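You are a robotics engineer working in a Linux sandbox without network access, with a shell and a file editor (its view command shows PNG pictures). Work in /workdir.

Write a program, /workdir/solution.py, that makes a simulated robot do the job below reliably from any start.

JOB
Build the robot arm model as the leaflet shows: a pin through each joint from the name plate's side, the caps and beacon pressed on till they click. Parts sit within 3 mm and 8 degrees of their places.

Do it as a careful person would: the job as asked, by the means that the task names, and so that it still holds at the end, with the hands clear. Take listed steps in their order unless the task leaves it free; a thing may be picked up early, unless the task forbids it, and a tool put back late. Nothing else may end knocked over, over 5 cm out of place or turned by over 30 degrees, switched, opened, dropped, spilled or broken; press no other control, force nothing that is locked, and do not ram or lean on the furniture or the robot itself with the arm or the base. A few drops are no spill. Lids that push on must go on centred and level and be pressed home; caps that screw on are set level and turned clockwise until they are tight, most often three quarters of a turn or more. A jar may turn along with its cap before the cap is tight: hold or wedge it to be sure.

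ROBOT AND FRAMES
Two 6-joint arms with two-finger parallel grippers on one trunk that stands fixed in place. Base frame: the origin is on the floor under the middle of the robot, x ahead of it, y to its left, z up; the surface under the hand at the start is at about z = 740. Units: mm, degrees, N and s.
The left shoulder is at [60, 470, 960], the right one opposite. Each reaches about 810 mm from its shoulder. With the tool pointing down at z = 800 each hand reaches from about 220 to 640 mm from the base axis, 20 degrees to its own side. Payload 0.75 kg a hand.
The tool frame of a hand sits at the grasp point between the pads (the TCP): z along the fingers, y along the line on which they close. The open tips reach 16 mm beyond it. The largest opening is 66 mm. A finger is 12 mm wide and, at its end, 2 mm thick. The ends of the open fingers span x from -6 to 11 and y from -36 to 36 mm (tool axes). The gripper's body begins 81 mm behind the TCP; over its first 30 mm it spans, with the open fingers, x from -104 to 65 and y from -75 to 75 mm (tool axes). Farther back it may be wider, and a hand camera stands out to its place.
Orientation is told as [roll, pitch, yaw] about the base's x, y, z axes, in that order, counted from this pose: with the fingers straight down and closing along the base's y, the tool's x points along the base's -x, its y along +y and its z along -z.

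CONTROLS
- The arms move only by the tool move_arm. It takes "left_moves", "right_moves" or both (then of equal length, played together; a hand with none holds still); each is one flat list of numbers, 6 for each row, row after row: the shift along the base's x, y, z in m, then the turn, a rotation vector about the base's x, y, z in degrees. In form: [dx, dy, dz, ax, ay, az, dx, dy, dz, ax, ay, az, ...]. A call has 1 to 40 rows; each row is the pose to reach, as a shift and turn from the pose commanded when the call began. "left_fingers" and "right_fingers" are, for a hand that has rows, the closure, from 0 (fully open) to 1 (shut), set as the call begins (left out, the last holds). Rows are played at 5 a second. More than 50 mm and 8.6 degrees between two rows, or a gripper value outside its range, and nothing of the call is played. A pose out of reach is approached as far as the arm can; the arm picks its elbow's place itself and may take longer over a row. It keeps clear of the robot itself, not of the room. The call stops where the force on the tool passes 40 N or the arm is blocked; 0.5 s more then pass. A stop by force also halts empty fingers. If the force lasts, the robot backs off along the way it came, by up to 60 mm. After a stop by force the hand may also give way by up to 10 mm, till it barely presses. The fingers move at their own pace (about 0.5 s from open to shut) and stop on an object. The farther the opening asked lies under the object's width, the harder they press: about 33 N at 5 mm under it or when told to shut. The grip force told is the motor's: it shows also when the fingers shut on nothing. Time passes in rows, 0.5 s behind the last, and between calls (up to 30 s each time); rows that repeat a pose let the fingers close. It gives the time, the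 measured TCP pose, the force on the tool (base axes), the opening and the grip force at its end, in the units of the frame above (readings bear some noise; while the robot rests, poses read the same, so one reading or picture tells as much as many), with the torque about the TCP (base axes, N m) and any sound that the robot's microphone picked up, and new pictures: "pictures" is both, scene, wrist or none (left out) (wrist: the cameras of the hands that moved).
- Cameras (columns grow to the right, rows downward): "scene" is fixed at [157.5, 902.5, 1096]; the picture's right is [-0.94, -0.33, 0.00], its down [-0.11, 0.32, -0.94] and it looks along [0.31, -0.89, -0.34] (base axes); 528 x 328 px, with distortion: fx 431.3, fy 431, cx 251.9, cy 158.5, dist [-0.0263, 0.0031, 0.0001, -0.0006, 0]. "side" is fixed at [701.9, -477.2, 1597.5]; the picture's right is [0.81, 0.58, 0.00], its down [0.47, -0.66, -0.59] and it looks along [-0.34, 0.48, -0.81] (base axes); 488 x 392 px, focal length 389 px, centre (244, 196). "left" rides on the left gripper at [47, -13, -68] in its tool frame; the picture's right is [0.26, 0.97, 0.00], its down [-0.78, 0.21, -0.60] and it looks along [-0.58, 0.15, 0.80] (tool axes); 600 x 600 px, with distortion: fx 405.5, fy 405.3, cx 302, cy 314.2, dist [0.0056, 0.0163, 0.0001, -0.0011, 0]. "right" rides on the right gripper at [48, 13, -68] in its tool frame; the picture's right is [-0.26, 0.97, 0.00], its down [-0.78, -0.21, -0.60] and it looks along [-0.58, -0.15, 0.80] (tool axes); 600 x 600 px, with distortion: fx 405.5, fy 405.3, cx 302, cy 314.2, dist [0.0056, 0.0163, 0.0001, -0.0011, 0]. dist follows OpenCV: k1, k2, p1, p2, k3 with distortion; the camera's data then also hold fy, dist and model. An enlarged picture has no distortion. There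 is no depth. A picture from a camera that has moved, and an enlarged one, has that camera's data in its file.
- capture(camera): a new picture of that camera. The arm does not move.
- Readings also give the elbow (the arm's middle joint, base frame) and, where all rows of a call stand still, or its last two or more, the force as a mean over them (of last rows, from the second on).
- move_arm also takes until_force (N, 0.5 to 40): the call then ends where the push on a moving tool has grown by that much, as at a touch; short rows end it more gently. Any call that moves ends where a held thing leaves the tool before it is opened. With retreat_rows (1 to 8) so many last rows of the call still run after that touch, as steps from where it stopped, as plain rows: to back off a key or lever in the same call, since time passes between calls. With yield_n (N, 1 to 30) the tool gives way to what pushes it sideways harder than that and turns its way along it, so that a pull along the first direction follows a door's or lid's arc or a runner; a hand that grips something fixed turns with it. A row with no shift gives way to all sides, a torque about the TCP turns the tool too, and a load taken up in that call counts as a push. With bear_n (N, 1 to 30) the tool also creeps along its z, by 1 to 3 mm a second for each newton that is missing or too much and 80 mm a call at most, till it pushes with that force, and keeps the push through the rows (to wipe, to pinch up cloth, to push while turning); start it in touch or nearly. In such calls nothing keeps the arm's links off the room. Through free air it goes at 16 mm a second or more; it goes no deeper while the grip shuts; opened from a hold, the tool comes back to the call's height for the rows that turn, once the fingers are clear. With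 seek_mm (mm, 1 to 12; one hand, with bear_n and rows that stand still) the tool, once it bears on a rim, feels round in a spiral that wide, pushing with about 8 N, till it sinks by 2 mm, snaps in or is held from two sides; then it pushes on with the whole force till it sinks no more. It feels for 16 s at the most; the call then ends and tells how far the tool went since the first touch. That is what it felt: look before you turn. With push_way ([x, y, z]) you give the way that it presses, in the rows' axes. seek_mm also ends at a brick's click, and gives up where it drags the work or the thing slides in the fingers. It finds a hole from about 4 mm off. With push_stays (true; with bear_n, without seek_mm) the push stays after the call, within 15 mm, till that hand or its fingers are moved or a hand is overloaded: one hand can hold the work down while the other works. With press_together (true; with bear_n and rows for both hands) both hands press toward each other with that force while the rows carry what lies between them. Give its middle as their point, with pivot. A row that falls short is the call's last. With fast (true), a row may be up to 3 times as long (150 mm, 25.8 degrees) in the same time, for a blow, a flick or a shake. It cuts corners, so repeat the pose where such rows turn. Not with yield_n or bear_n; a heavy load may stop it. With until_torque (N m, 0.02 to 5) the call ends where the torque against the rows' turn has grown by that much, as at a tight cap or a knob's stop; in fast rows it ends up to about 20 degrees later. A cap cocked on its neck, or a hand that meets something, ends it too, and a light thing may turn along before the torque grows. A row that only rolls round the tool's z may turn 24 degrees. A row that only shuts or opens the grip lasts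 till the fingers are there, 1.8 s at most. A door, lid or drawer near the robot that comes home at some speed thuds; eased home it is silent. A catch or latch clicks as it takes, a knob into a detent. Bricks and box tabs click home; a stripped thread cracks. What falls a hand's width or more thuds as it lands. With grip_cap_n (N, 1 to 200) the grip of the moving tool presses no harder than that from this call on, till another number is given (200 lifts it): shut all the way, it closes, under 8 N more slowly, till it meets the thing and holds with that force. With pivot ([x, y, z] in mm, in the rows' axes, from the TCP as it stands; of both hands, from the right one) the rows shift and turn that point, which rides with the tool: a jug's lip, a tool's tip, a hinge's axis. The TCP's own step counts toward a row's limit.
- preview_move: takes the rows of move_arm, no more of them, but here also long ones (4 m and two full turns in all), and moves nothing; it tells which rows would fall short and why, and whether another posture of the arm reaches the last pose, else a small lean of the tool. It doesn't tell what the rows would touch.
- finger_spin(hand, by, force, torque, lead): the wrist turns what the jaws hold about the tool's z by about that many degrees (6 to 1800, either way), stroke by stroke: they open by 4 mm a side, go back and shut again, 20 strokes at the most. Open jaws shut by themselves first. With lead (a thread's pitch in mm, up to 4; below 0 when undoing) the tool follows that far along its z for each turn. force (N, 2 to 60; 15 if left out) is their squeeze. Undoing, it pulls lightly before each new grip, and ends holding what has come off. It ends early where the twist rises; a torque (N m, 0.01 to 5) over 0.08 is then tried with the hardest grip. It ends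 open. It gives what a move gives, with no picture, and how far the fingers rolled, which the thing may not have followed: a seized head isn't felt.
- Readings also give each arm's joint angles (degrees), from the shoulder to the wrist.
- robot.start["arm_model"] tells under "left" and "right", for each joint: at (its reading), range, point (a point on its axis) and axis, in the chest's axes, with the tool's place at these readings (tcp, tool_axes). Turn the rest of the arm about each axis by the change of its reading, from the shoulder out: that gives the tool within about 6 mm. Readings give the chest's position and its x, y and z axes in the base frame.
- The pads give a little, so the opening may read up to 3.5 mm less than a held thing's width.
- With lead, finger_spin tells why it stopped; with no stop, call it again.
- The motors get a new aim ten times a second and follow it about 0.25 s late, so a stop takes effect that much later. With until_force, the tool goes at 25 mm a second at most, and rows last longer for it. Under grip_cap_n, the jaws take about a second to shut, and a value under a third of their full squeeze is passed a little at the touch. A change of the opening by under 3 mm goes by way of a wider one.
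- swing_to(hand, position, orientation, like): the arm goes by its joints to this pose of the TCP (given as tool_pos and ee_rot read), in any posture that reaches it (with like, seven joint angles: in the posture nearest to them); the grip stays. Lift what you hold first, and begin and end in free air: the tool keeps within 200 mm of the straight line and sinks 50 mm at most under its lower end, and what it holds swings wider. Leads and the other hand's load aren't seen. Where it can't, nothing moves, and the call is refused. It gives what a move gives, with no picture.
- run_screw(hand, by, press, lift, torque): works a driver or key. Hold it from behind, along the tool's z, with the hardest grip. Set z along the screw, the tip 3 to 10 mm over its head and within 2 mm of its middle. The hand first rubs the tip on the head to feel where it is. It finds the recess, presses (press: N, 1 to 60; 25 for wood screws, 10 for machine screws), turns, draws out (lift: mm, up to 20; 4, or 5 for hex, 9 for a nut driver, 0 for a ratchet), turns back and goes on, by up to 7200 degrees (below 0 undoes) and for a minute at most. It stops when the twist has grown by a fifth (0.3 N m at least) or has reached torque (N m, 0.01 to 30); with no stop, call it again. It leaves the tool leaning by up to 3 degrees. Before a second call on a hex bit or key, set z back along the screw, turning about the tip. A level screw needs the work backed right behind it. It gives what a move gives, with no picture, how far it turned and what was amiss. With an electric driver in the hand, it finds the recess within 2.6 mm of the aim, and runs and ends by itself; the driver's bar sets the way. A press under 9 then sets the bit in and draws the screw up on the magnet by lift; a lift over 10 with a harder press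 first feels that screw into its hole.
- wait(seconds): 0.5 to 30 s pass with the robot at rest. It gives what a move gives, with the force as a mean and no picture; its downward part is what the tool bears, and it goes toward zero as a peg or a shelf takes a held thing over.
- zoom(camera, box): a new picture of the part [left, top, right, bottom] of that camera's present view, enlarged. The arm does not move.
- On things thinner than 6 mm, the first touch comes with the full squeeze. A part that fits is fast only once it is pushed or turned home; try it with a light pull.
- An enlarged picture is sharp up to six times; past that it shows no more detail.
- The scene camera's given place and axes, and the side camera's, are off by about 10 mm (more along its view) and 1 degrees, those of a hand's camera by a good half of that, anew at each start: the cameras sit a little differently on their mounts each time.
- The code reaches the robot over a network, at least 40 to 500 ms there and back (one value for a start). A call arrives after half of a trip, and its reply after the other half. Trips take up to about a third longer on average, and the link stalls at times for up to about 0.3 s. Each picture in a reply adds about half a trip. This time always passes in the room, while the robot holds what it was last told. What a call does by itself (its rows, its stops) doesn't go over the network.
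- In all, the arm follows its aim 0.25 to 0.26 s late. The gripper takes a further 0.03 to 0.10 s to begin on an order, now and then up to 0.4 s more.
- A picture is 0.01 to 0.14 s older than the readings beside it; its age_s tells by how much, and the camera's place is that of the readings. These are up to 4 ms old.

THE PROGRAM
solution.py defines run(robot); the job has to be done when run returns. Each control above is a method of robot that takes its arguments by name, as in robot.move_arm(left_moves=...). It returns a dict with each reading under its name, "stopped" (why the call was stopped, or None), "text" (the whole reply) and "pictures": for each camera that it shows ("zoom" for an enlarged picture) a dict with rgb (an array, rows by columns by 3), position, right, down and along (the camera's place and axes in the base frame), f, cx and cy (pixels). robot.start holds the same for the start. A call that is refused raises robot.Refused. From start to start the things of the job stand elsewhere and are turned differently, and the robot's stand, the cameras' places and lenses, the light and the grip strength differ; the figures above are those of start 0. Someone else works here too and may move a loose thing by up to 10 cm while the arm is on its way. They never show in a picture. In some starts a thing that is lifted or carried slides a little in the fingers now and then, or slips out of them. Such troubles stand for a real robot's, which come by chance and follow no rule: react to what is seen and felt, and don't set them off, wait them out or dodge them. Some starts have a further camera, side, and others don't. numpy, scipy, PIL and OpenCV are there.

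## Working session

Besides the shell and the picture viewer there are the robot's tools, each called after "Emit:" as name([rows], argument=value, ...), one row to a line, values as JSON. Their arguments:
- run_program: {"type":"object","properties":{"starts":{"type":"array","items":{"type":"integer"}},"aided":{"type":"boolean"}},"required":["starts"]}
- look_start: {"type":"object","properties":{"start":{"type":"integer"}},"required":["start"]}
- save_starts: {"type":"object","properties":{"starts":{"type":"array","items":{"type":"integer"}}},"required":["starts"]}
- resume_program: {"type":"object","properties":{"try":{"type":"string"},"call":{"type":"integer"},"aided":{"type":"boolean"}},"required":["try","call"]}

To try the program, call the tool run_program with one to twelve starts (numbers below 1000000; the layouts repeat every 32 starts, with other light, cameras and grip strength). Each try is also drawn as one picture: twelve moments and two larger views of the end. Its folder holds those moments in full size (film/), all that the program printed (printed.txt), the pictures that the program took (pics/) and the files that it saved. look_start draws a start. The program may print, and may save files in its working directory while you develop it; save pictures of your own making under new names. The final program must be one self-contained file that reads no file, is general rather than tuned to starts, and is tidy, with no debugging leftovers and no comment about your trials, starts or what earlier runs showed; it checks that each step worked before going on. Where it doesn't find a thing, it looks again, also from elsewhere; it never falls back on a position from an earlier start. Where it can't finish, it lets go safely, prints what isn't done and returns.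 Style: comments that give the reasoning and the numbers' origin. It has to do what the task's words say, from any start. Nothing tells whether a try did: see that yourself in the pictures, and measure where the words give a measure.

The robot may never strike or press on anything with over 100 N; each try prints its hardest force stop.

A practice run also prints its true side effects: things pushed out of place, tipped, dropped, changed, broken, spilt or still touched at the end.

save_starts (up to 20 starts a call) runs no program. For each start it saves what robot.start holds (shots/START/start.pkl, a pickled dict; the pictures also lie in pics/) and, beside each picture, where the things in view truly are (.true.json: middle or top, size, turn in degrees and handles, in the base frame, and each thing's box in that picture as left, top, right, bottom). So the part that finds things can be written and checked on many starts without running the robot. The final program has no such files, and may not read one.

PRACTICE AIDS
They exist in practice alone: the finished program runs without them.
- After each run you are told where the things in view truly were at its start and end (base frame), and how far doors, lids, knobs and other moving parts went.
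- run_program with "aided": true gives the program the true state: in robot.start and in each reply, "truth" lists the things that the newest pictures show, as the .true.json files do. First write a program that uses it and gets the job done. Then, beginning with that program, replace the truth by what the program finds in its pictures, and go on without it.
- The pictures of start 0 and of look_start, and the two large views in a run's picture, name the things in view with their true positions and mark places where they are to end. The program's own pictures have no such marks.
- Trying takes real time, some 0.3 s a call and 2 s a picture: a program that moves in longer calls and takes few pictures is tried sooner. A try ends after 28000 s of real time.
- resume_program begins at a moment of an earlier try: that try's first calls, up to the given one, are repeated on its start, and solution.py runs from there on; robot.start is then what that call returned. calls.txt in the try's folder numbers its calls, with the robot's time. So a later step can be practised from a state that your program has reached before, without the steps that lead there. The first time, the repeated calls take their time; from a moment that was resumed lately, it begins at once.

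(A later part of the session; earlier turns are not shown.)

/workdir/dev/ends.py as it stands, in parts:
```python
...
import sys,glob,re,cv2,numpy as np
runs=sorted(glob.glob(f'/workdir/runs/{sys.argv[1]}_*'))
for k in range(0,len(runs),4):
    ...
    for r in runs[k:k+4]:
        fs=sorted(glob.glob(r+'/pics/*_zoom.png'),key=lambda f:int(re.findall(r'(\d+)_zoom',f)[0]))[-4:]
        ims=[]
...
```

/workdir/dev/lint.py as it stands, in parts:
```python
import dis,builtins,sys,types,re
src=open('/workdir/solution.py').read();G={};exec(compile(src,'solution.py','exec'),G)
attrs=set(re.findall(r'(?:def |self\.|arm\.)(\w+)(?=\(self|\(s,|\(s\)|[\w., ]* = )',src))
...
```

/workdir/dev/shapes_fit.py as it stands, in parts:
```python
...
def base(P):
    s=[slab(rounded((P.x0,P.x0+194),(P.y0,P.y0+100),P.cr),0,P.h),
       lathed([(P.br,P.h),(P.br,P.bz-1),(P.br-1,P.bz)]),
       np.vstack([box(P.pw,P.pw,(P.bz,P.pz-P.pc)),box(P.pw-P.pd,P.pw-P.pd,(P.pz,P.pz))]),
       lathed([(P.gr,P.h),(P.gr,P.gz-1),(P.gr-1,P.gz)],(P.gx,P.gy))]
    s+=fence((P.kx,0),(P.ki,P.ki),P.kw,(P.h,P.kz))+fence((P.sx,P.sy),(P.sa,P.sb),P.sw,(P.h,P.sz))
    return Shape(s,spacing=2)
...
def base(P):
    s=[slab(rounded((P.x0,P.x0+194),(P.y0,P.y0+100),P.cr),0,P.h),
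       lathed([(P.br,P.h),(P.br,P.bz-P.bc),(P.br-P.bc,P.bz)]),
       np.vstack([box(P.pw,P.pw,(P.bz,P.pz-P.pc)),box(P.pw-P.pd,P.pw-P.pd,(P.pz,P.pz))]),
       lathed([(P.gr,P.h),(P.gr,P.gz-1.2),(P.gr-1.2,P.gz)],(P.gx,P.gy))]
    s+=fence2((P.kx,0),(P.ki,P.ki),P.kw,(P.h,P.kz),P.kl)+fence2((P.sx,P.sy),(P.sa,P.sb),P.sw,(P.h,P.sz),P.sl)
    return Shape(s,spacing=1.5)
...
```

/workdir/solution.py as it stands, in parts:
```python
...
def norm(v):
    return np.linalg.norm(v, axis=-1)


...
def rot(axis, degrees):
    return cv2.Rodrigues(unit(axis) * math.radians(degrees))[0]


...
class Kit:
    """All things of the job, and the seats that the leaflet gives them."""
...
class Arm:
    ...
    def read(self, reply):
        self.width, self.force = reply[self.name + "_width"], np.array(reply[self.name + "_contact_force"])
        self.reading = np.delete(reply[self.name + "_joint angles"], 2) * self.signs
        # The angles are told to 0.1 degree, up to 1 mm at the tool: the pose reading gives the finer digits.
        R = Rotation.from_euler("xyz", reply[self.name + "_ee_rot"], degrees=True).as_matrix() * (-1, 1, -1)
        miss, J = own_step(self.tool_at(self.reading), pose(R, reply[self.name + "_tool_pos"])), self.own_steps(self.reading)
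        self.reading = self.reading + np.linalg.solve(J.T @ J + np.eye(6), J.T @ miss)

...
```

View /workdir/pics/ends_051_0.png

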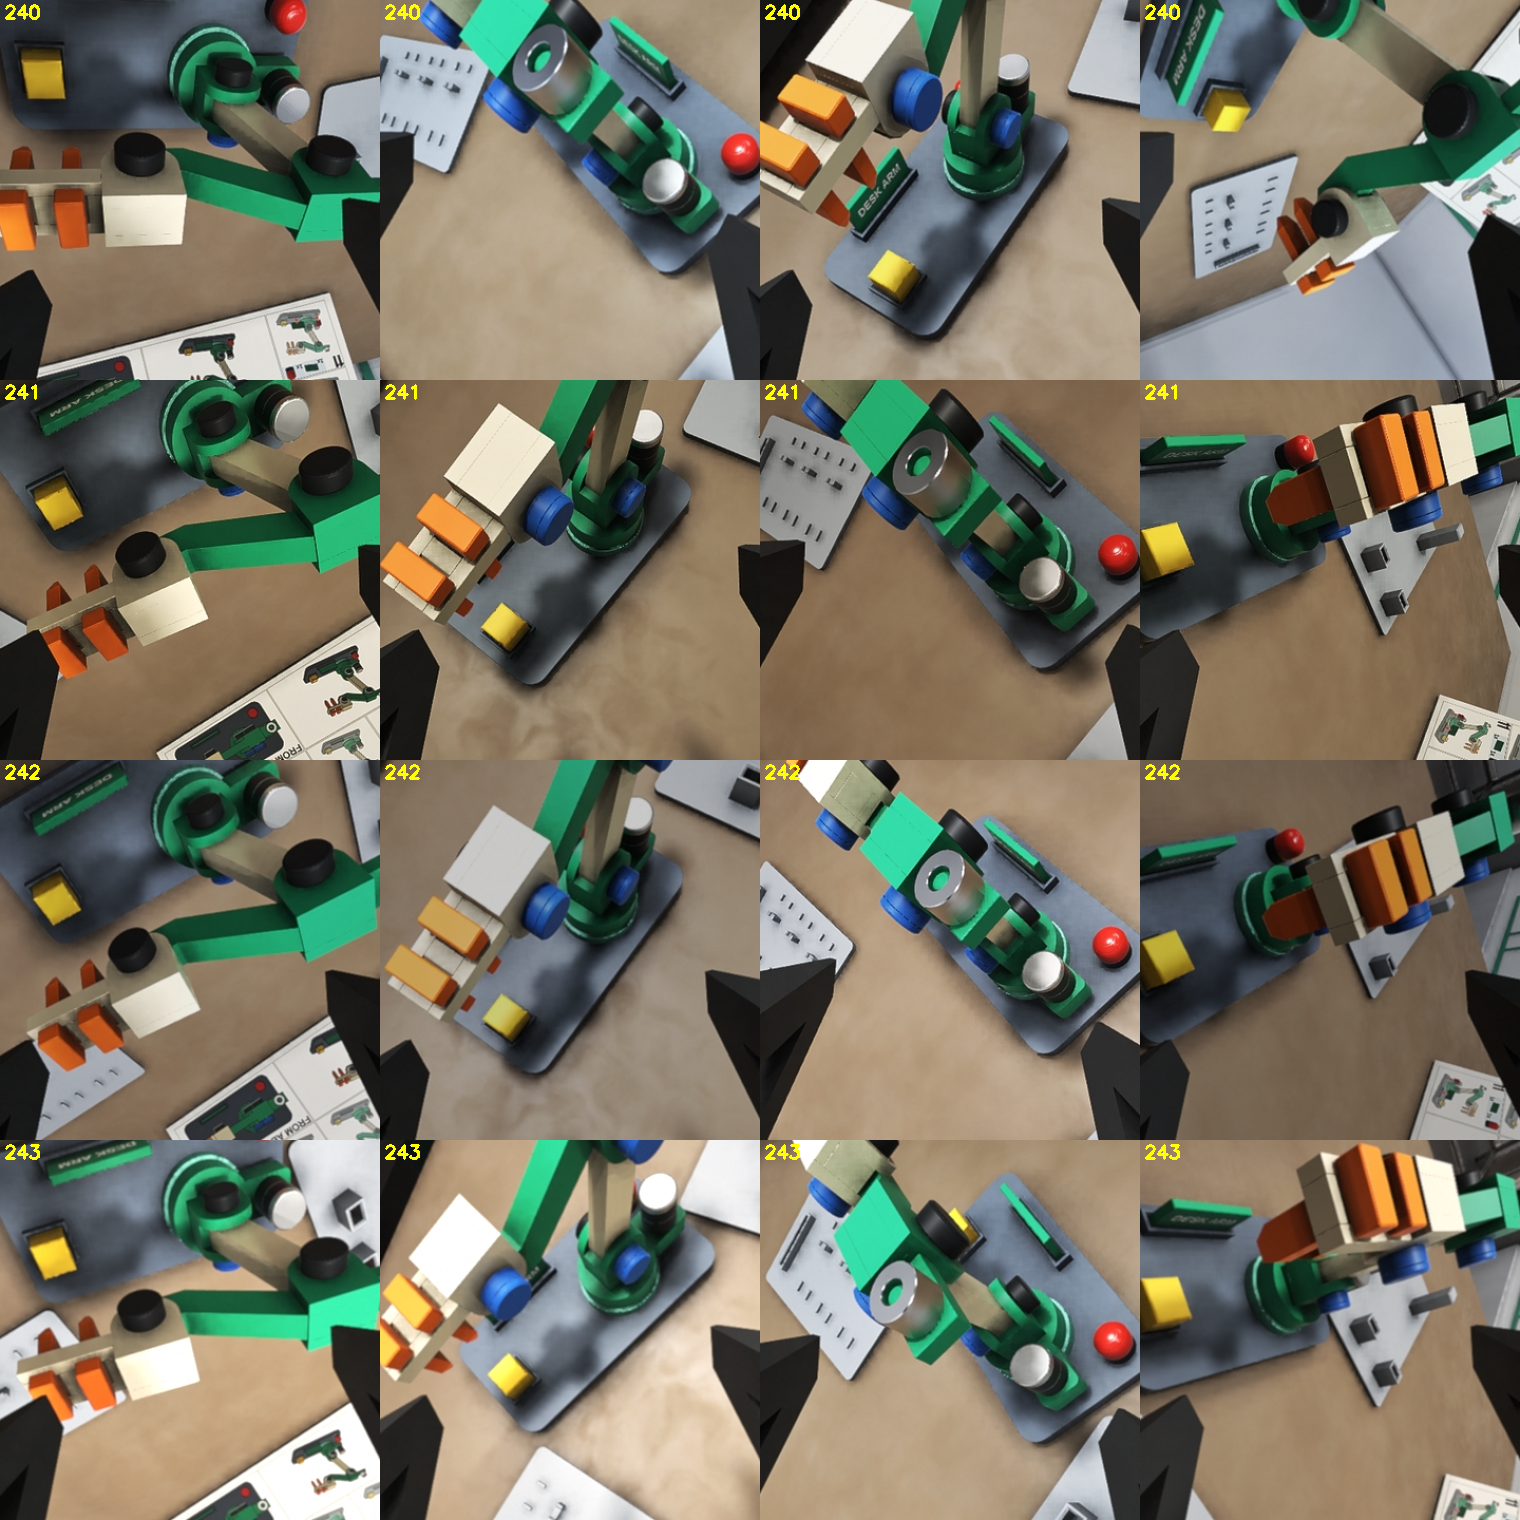

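View /workdir/pics/ends_051_1.png

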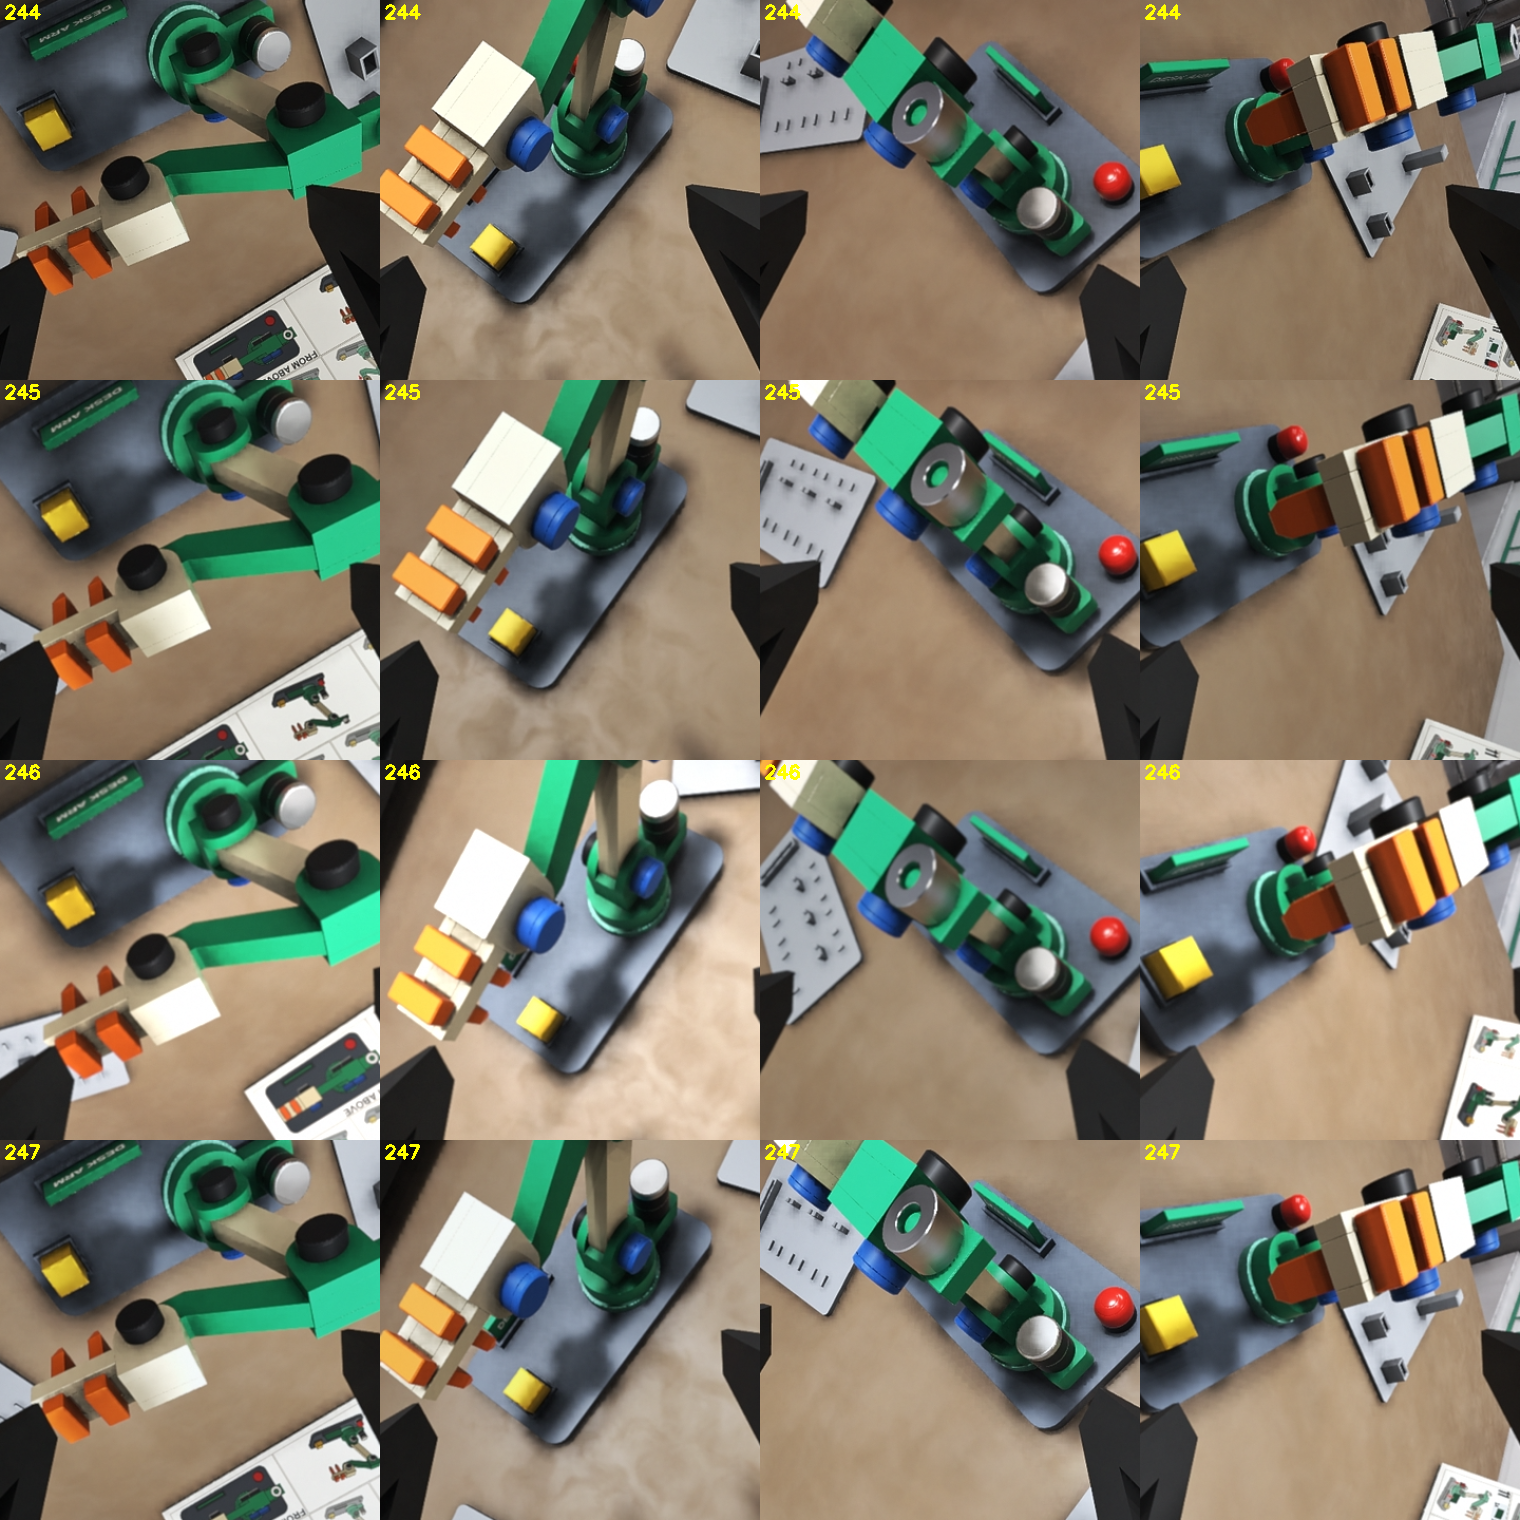

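View /workdir/pics/ends_051_2.png

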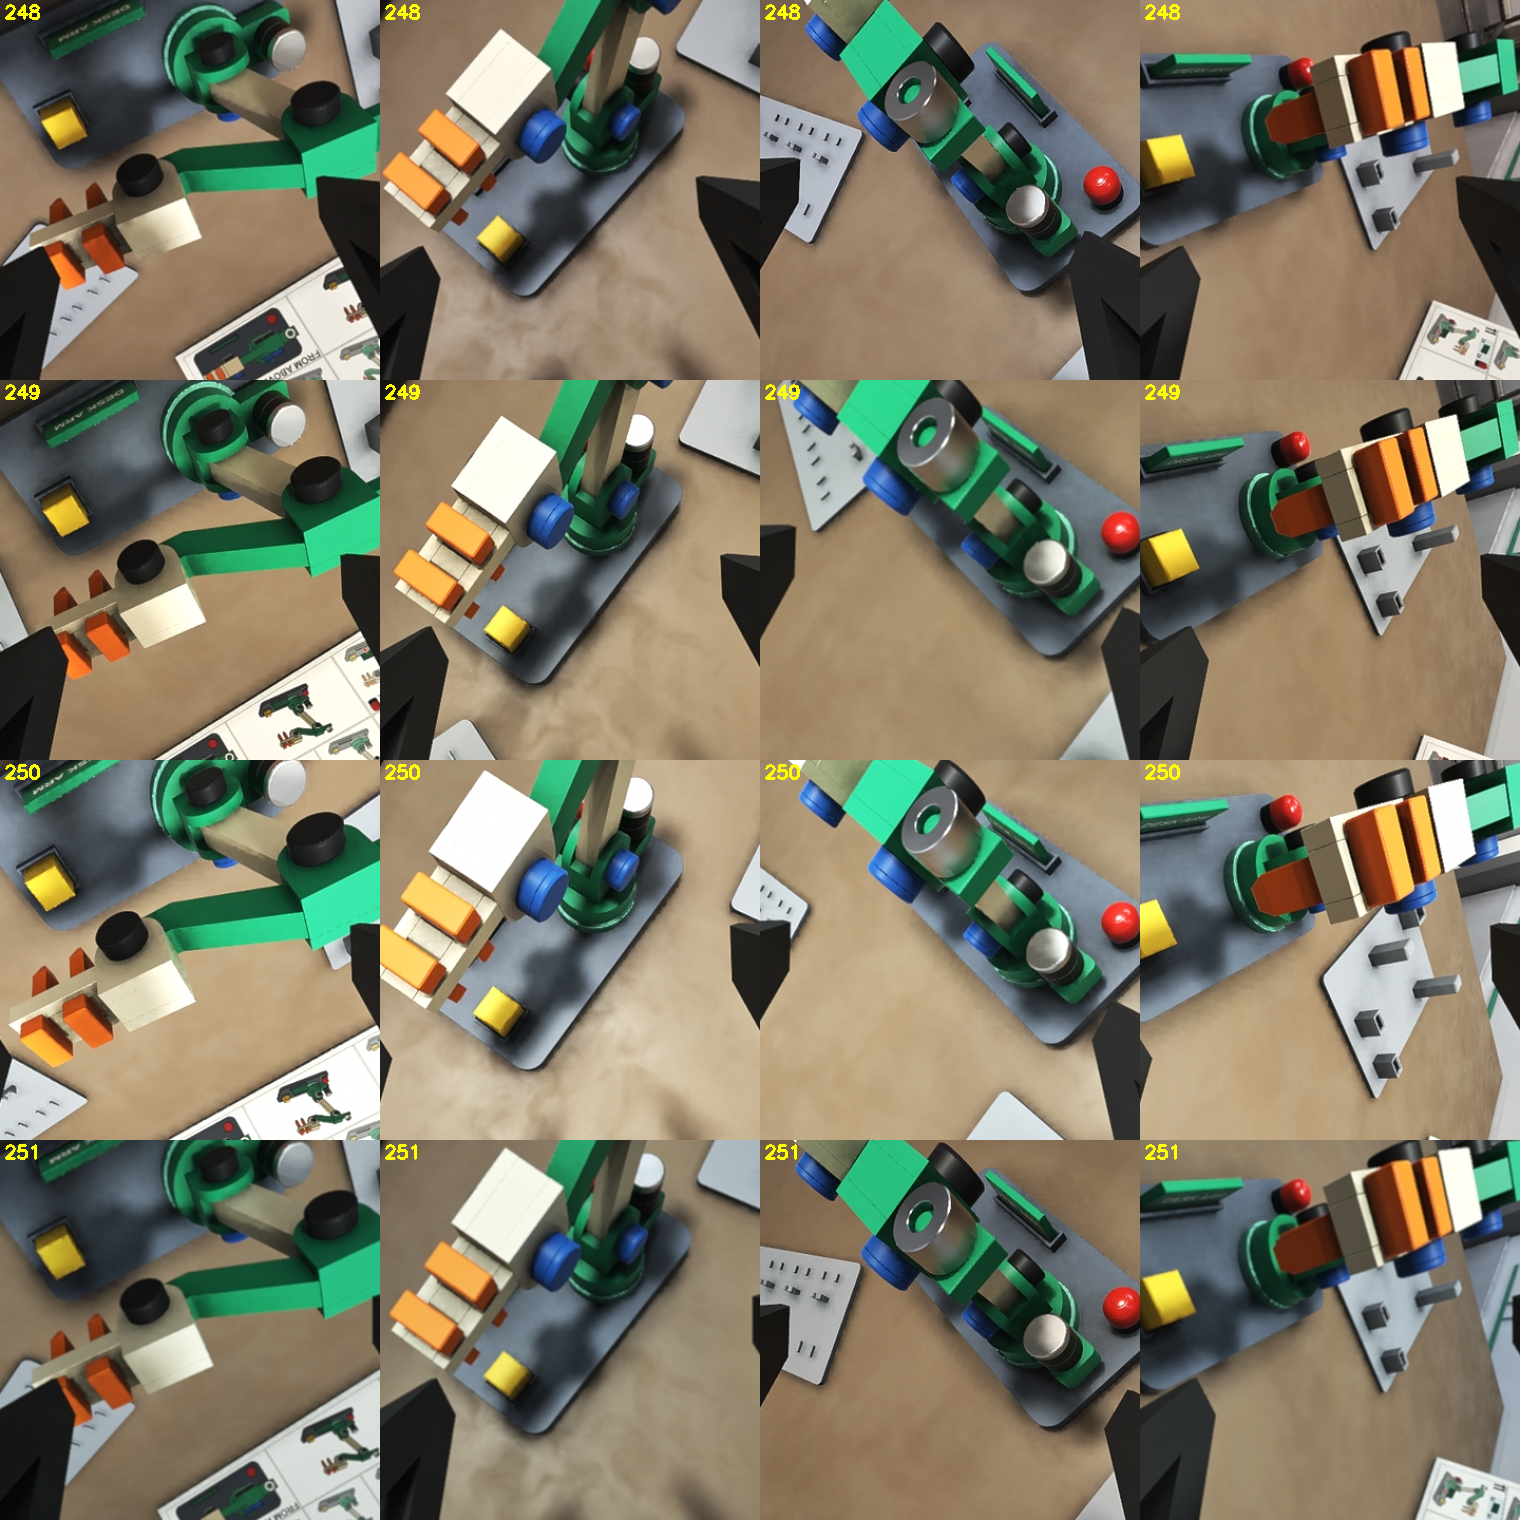

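```bash
cd /workdir && cat runs/051_start240/printed.txt | head -5 | cut -c1-300
```

```text
The model is built.
```

```bash
cd /workdir && cat > /tmp/m.py <<'EOF'
import numpy as np
np.set_printoptions(precision=1,suppress=True,linewidth=200)
exec(open('/workdir/solution.py').read())
# base ring shoulder motor upper fore weight head f1 f2 pinW pinE pinS cube plate capW ; turns: base, shoulder, head, cube, plate
E={240:"374 -20 760 388 13 759 391 27 793 395 53 795 390 21 850 387 6 895 398 65 921 373 -79 889 372 -85 882 368 -107 880 376 -56 887 390 30 896 387 13 803 367 -94 765 329 -39 769 396 -59 887 -101 -100 -100 169 79",
241:"379 -15 760 395 17 759 397 30 793 403 56 795 396 25 850 393 10 895 406 69 921 376 -74 889 375 -81 882 370 -103 880 380 -52 887 397 34 896 393 17 803 370 -89 765 336 -33 769 400 -56 887 -103 -102 -102 167 -103",
242:"383 -19 760 397 13 759 399 28 793 403 54 795 398 22 850 396 7 895 405 67 921 383 -78 889 382 -85 882 378 -106 880 385 -55 887 399 31 896 395 14 803 378 -93 765 340 -39 769 405 -58 887 -100 -99 -99 -100 80",
243:"369 -49 760 389 -19 759 394 -6 793 404 19 795 392 -11 850 387 -25 895 408 31 921 356 -106 889 354 -112 882 346 -133 880 364 -84 887 394 -2 896 388 -19 803 348 -120 765 323 -60 769 383 -91 887 -112 -111 -111 -22 -112",
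244:"368 -31 760 384 1 759 387 15 793 393 41 795 386 10 850 383 -6 895 396 54 921 364 -90 889 362 -96 882 357 -118 880 367 -67 887 387 18 896 383 1 803 357 -105 765 324 -48 769 387 -71 887 -104 -103 -103 -14 76",
245:"378 -15 760 391 19 759 394 33 793 398 60 795 393 28 850 391 12 895 400 72 921 378 -73 889 377 -80 882 374 -101 880 381 -50 887 394 36 896 390 19 803 375 -89 765 336 -35 769 401 -53 887 -99 -99 -99 -9 -99",
246:"379 -50 760 393 -17 759 396 -3 793 401 23 795 395 -8 850 393 -23 895 403 36 921 379 -108 889 378 -115 882 374 -136 880 382 -85 887 396 1 896 392 -17 803 373 -124 765 337 -69 769 402 -89 887 -101 -100 -100 79 -100",
247:"366 -25 760 380 7 759 382 22 793 386 48 795 381 16 850 379 1 895 388 60 921 366 -84 889 365 -90 882 361 -113 880 368 -61 887 382 25 896 378 8 803 362 -100 765 324 -45 769 388 -64 887 -100 -99 -99 -10 -100",
248:"379 12 760 395 44 759 398 58 793 404 84 795 397 53 850 394 38 895 407 97 921 374 -46 889 373 -53 882 368 -74 880 379 -24 887 398 62 896 393 45 803 369 -61 765 336 -4 769 399 -28 887 -104 -103 -103 -104 -104",
249:"367 -19 760 380 15 759 383 28 793 387 54 795 382 23 850 380 8 895 389 67 921 366 -78 889 365 -84 882 362 -106 880 369 -55 887 383 32 896 379 14 803 362 -93 765 325 -39 769 389 -58 887 -100 -99 -99 170 80",
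250:"365 -11 760 379 22 759 380 36 793 384 62 795 380 31 850 378 15 895 386 75 921 366 -70 889 366 -77 882 363 -99 880 368 -47 887 380 40 896 377 22 803 362 -86 765 324 -32 769 388 -50 887 -99 -98 -98 -99 81",
251:"371 -18 760 386 15 759 388 28 793 393 54 795 387 23 850 384 8 895 395 67 921 369 -77 889 368 -84 882 363 -105 880 372 -54 887 388 32 896 384 14 803 363 -92 765 327 -37 769 392 -58 887 -102 -101 -101 168 78"}
k=Kit();k.base.local=np.eye(4);k.base.parent=None
for p in k.parts: p.parent,p.local=p.mate,p.seat
P=[k.base,k.ring,k.shoulder,k.motor,k.upper_arm,k.forearm,k.weight,k.head,*k.fingers,*k.pins[::-1],k.cube,k.name_plate,k.caps[2]]
L=[]
for s,t in E.items():
    v=np.array(t.split(),float);p=v[:48].reshape(16,3);a=(v[48]+v[49]-1)/2
    L.append((p-p[0])@rot(Z,a)+k.base.middle-[q.middle for q in P])
L=np.array(L)
for i,q in enumerate(P[1:],1):
    j=P.index(q.mate);d=L[:,i]-L[:,j]
    print(f'{q.name:14} vs base mean',L[:,i].mean(0),'spread',np.ptp(L[:,i],axis=0),'| vs carrier mean',d.mean(0),'max',norm(d).max().round(1))
EOF
python /tmp/m.py
```

```text
ring           vs base mean [ 0.2 -0.2  0. ] spread [1.8 1.8 0. ] | vs carrier mean [ 0.2 -0.2  0. ] max 1.3
shoulder       vs base mean [ 0.1 -0.5  0.5] spread [2.1 0.8 0. ] | vs carrier mean [ 0.1 -0.5  0.5] max 1.5
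motor          vs base mean [ 0.6 -0.9 -0.5] spread [2.7 1.1 0. ] | vs carrier mean [ 0.4 -0.4 -1. ] max 1.6
upper arm      vs base mean [ 1.5 -0.4 -0. ] spread [2.1 1.2 0. ] | vs carrier mean [ 1.4  0.1 -0.5] max 2.1
forearm        vs base mean [ 2.3  0.2 -0.5] spread [1.7 1.5 0. ] | vs carrier mean [ 0.9  0.6 -0.5] max 2.0
counterweight  vs base mean [ 3.8 -1.2  3. ] spread [1.9 1.6 0. ] | vs carrier mean [ 1.4 -1.3  3.5] max 4.3
gripper head   vs base mean [ 2.  2. -6.] spread [1.3 1.9 0. ] | vs carrier mean [-0.4  1.9 -5.5] max 6.3
inner finger   vs base mean [ 1.7  2.4 -5.3] spread [1.2 2.1 0. ] | vs carrier mean [-0.3  0.3  0.7] max 1.3
outer finger   vs base mean [ 1.7  2.6 -7.3] spread [2.4 1.7 0. ] | vs carrier mean [-0.3  0.5 -1.3] max 2.1
wrist pin      vs base mean [ 2.   0.5 -5. ] spread [2.  1.9 0. ] | vs carrier mean [-0.  -1.5  1. ] max 2.9
elbow pin      vs base mean [ 2.7 -1.5 -0. ] spread [1.5 1.8 0. ] | vs carrier mean [ 0.3 -1.6  0.5] max 2.4
shoulder pin   vs base mean [ 0.5 -1.8 -1. ] spread [1.5 1.2 0. ] | vs carrier mean [ 0.3 -1.3 -1.5] max 2.4
cube           vs base mean [-0.2  0.   0. ] spread [1.3 2.1 0. ] | vs carrier mean [-0.2  0.   0. ] max 1.4
name plate     vs base mean [ 0.  -0.2  0. ] spread [1.8 3.3 0. ] | vs carrier mean [ 0.  -0.2  0. ] max 2.5
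wrist cap      vs base mean [ 1.5  0.8 -4.7] spread [1.5 1.9 0. ] | vs carrier mean [-0.5 -1.3  1.3] max 2.9
```

```bash
cd /workdir && cat >> /tmp/m.py <<'EOF'
print()
N=np.array([q.middle for q in P]);A=L+N
for a,s in zip(A,E):
    e,w=P.index(k.pins[1]),P.index(k.pins[2])
    pitch=np.degrees(np.arctan2(*(N[w]-N[e])[[2,0]])-np.arctan2(*(a[w]-a[e])[[2,0]]));f=P.index(k.forearm)
    R=rot(Z,1)@rot(Y,pitch)
    print(s,'forearm tilt',round(pitch,1),[(P[i].name,float(norm(a[i]-a[f]-R@(N[i]-N[f])).round(1))) for i in (6,7)])
EOF
python /tmp/m.py | tail -12; for d in runs/051_*; do echo "${d##*/}: $(grep wait $d/calls.txt | head -n -1 | awk '{printf "%s(%ds) ",$1,$2}')"; done; head -12 runs/051_start240/calls.txt; ls runs/051_start240/pics | head -12
```

```text
240 forearm tilt 3.3 [('counterweight', 0.6), ('gripper head', 1.1)]
241 forearm tilt 3.3 [('counterweight', 0.5), ('gripper head', 1.2)]
242 forearm tilt 3.3 [('counterweight', 0.6), ('gripper head', 0.8)]
243 forearm tilt 3.3 [('counterweight', 0.6), ('gripper head', 0.6)]
244 forearm tilt 3.3 [('counterweight', 1.4), ('gripper head', 0.7)]
245 forearm tilt 3.3 [('counterweight', 0.4), ('gripper head', 0.7)]
246 forearm tilt 3.3 [('counterweight', 0.6), ('gripper head', 1.1)]
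247 forearm tilt 3.3 [('counterweight', 0.7), ('gripper head', 0.8)]
248 forearm tilt 3.2 [('counterweight', 0.6), ('gripper head', 0.9)]
249 forearm tilt 3.2 [('counterweight', 0.7), ('gripper head', 1.0)]
250 forearm tilt 3.3 [('counterweight', 0.5), ('gripper head', 0.8)]
251 forearm tilt 3.3 [('counterweight', 0.5), ('gripper head', 1.6)]
051_start240: 202(412s) 722(1487s) 
051_start241: 
051_start242: 
051_start243: 
051_start244: 
051_start245: 
051_start246: 
051_start247: 99(196s) 
051_start248: 
051_start249: 
051_start250: 593(1227s) 
051_start251: 
1 1.1 s swing_to
2 2.0 s swing_to
3 5.4 s move_arm
4 7.5 s move_arm
5 7.6 s zoom
6 9.6 s move_arm
7 9.7 s zoom
8 12.1 s move_arm
9 12.2 s zoom
10 14.7 s move_arm
11 14.8 s zoom
12 18.5 s move_arm
000_left.json
000_left.png
000_right.json
000_right.png
000_scene.json
000_scene.png
000_side.json
000_side.png
006_zoom.json
006_zoom.png
008_zoom.json
008_zoom.png
```

```bash
cd /workdir && cat > dev/around.py <<'EOF'
"""around.py RUN_startN:call ... : three pictures before and two after a call"""
import sys,glob,re,cv2,numpy as np
rows=[]
for a in sys.argv[1:]:
    r,n=a.split(':');r='/workdir/runs/'+r;n=int(n)
    z=[int(l.split()[0]) for l in open(r+'/calls.txt') if 'zoom' in l]
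    fs=sorted(glob.glob(r+'/pics/*_zoom.png'),key=lambda f:int(re.findall(r'(\d+)_zoom',f)[0]));assert len(z)==len(fs),(len(z),len(fs))
    k=np.searchsorted(z,n);ims=[]
    for i in range(k-3,k+2):
        im=cv2.resize(cv2.imread(fs[i]),(340,340),interpolation=cv2.INTER_AREA);cv2.putText(im,f'{r[-3:]}:{z[i]}',(4,18),0,.6,(0,255,255),2);ims.append(im)
    rows.append(np.hstack(ims))
cv2.imwrite('/workdir/pics/around.png',np.vstack(rows))
EOF
python dev/around.py 051_start240:202 051_start240:722 051_start247:99 051_start250:593
```

```text
(no output)
```

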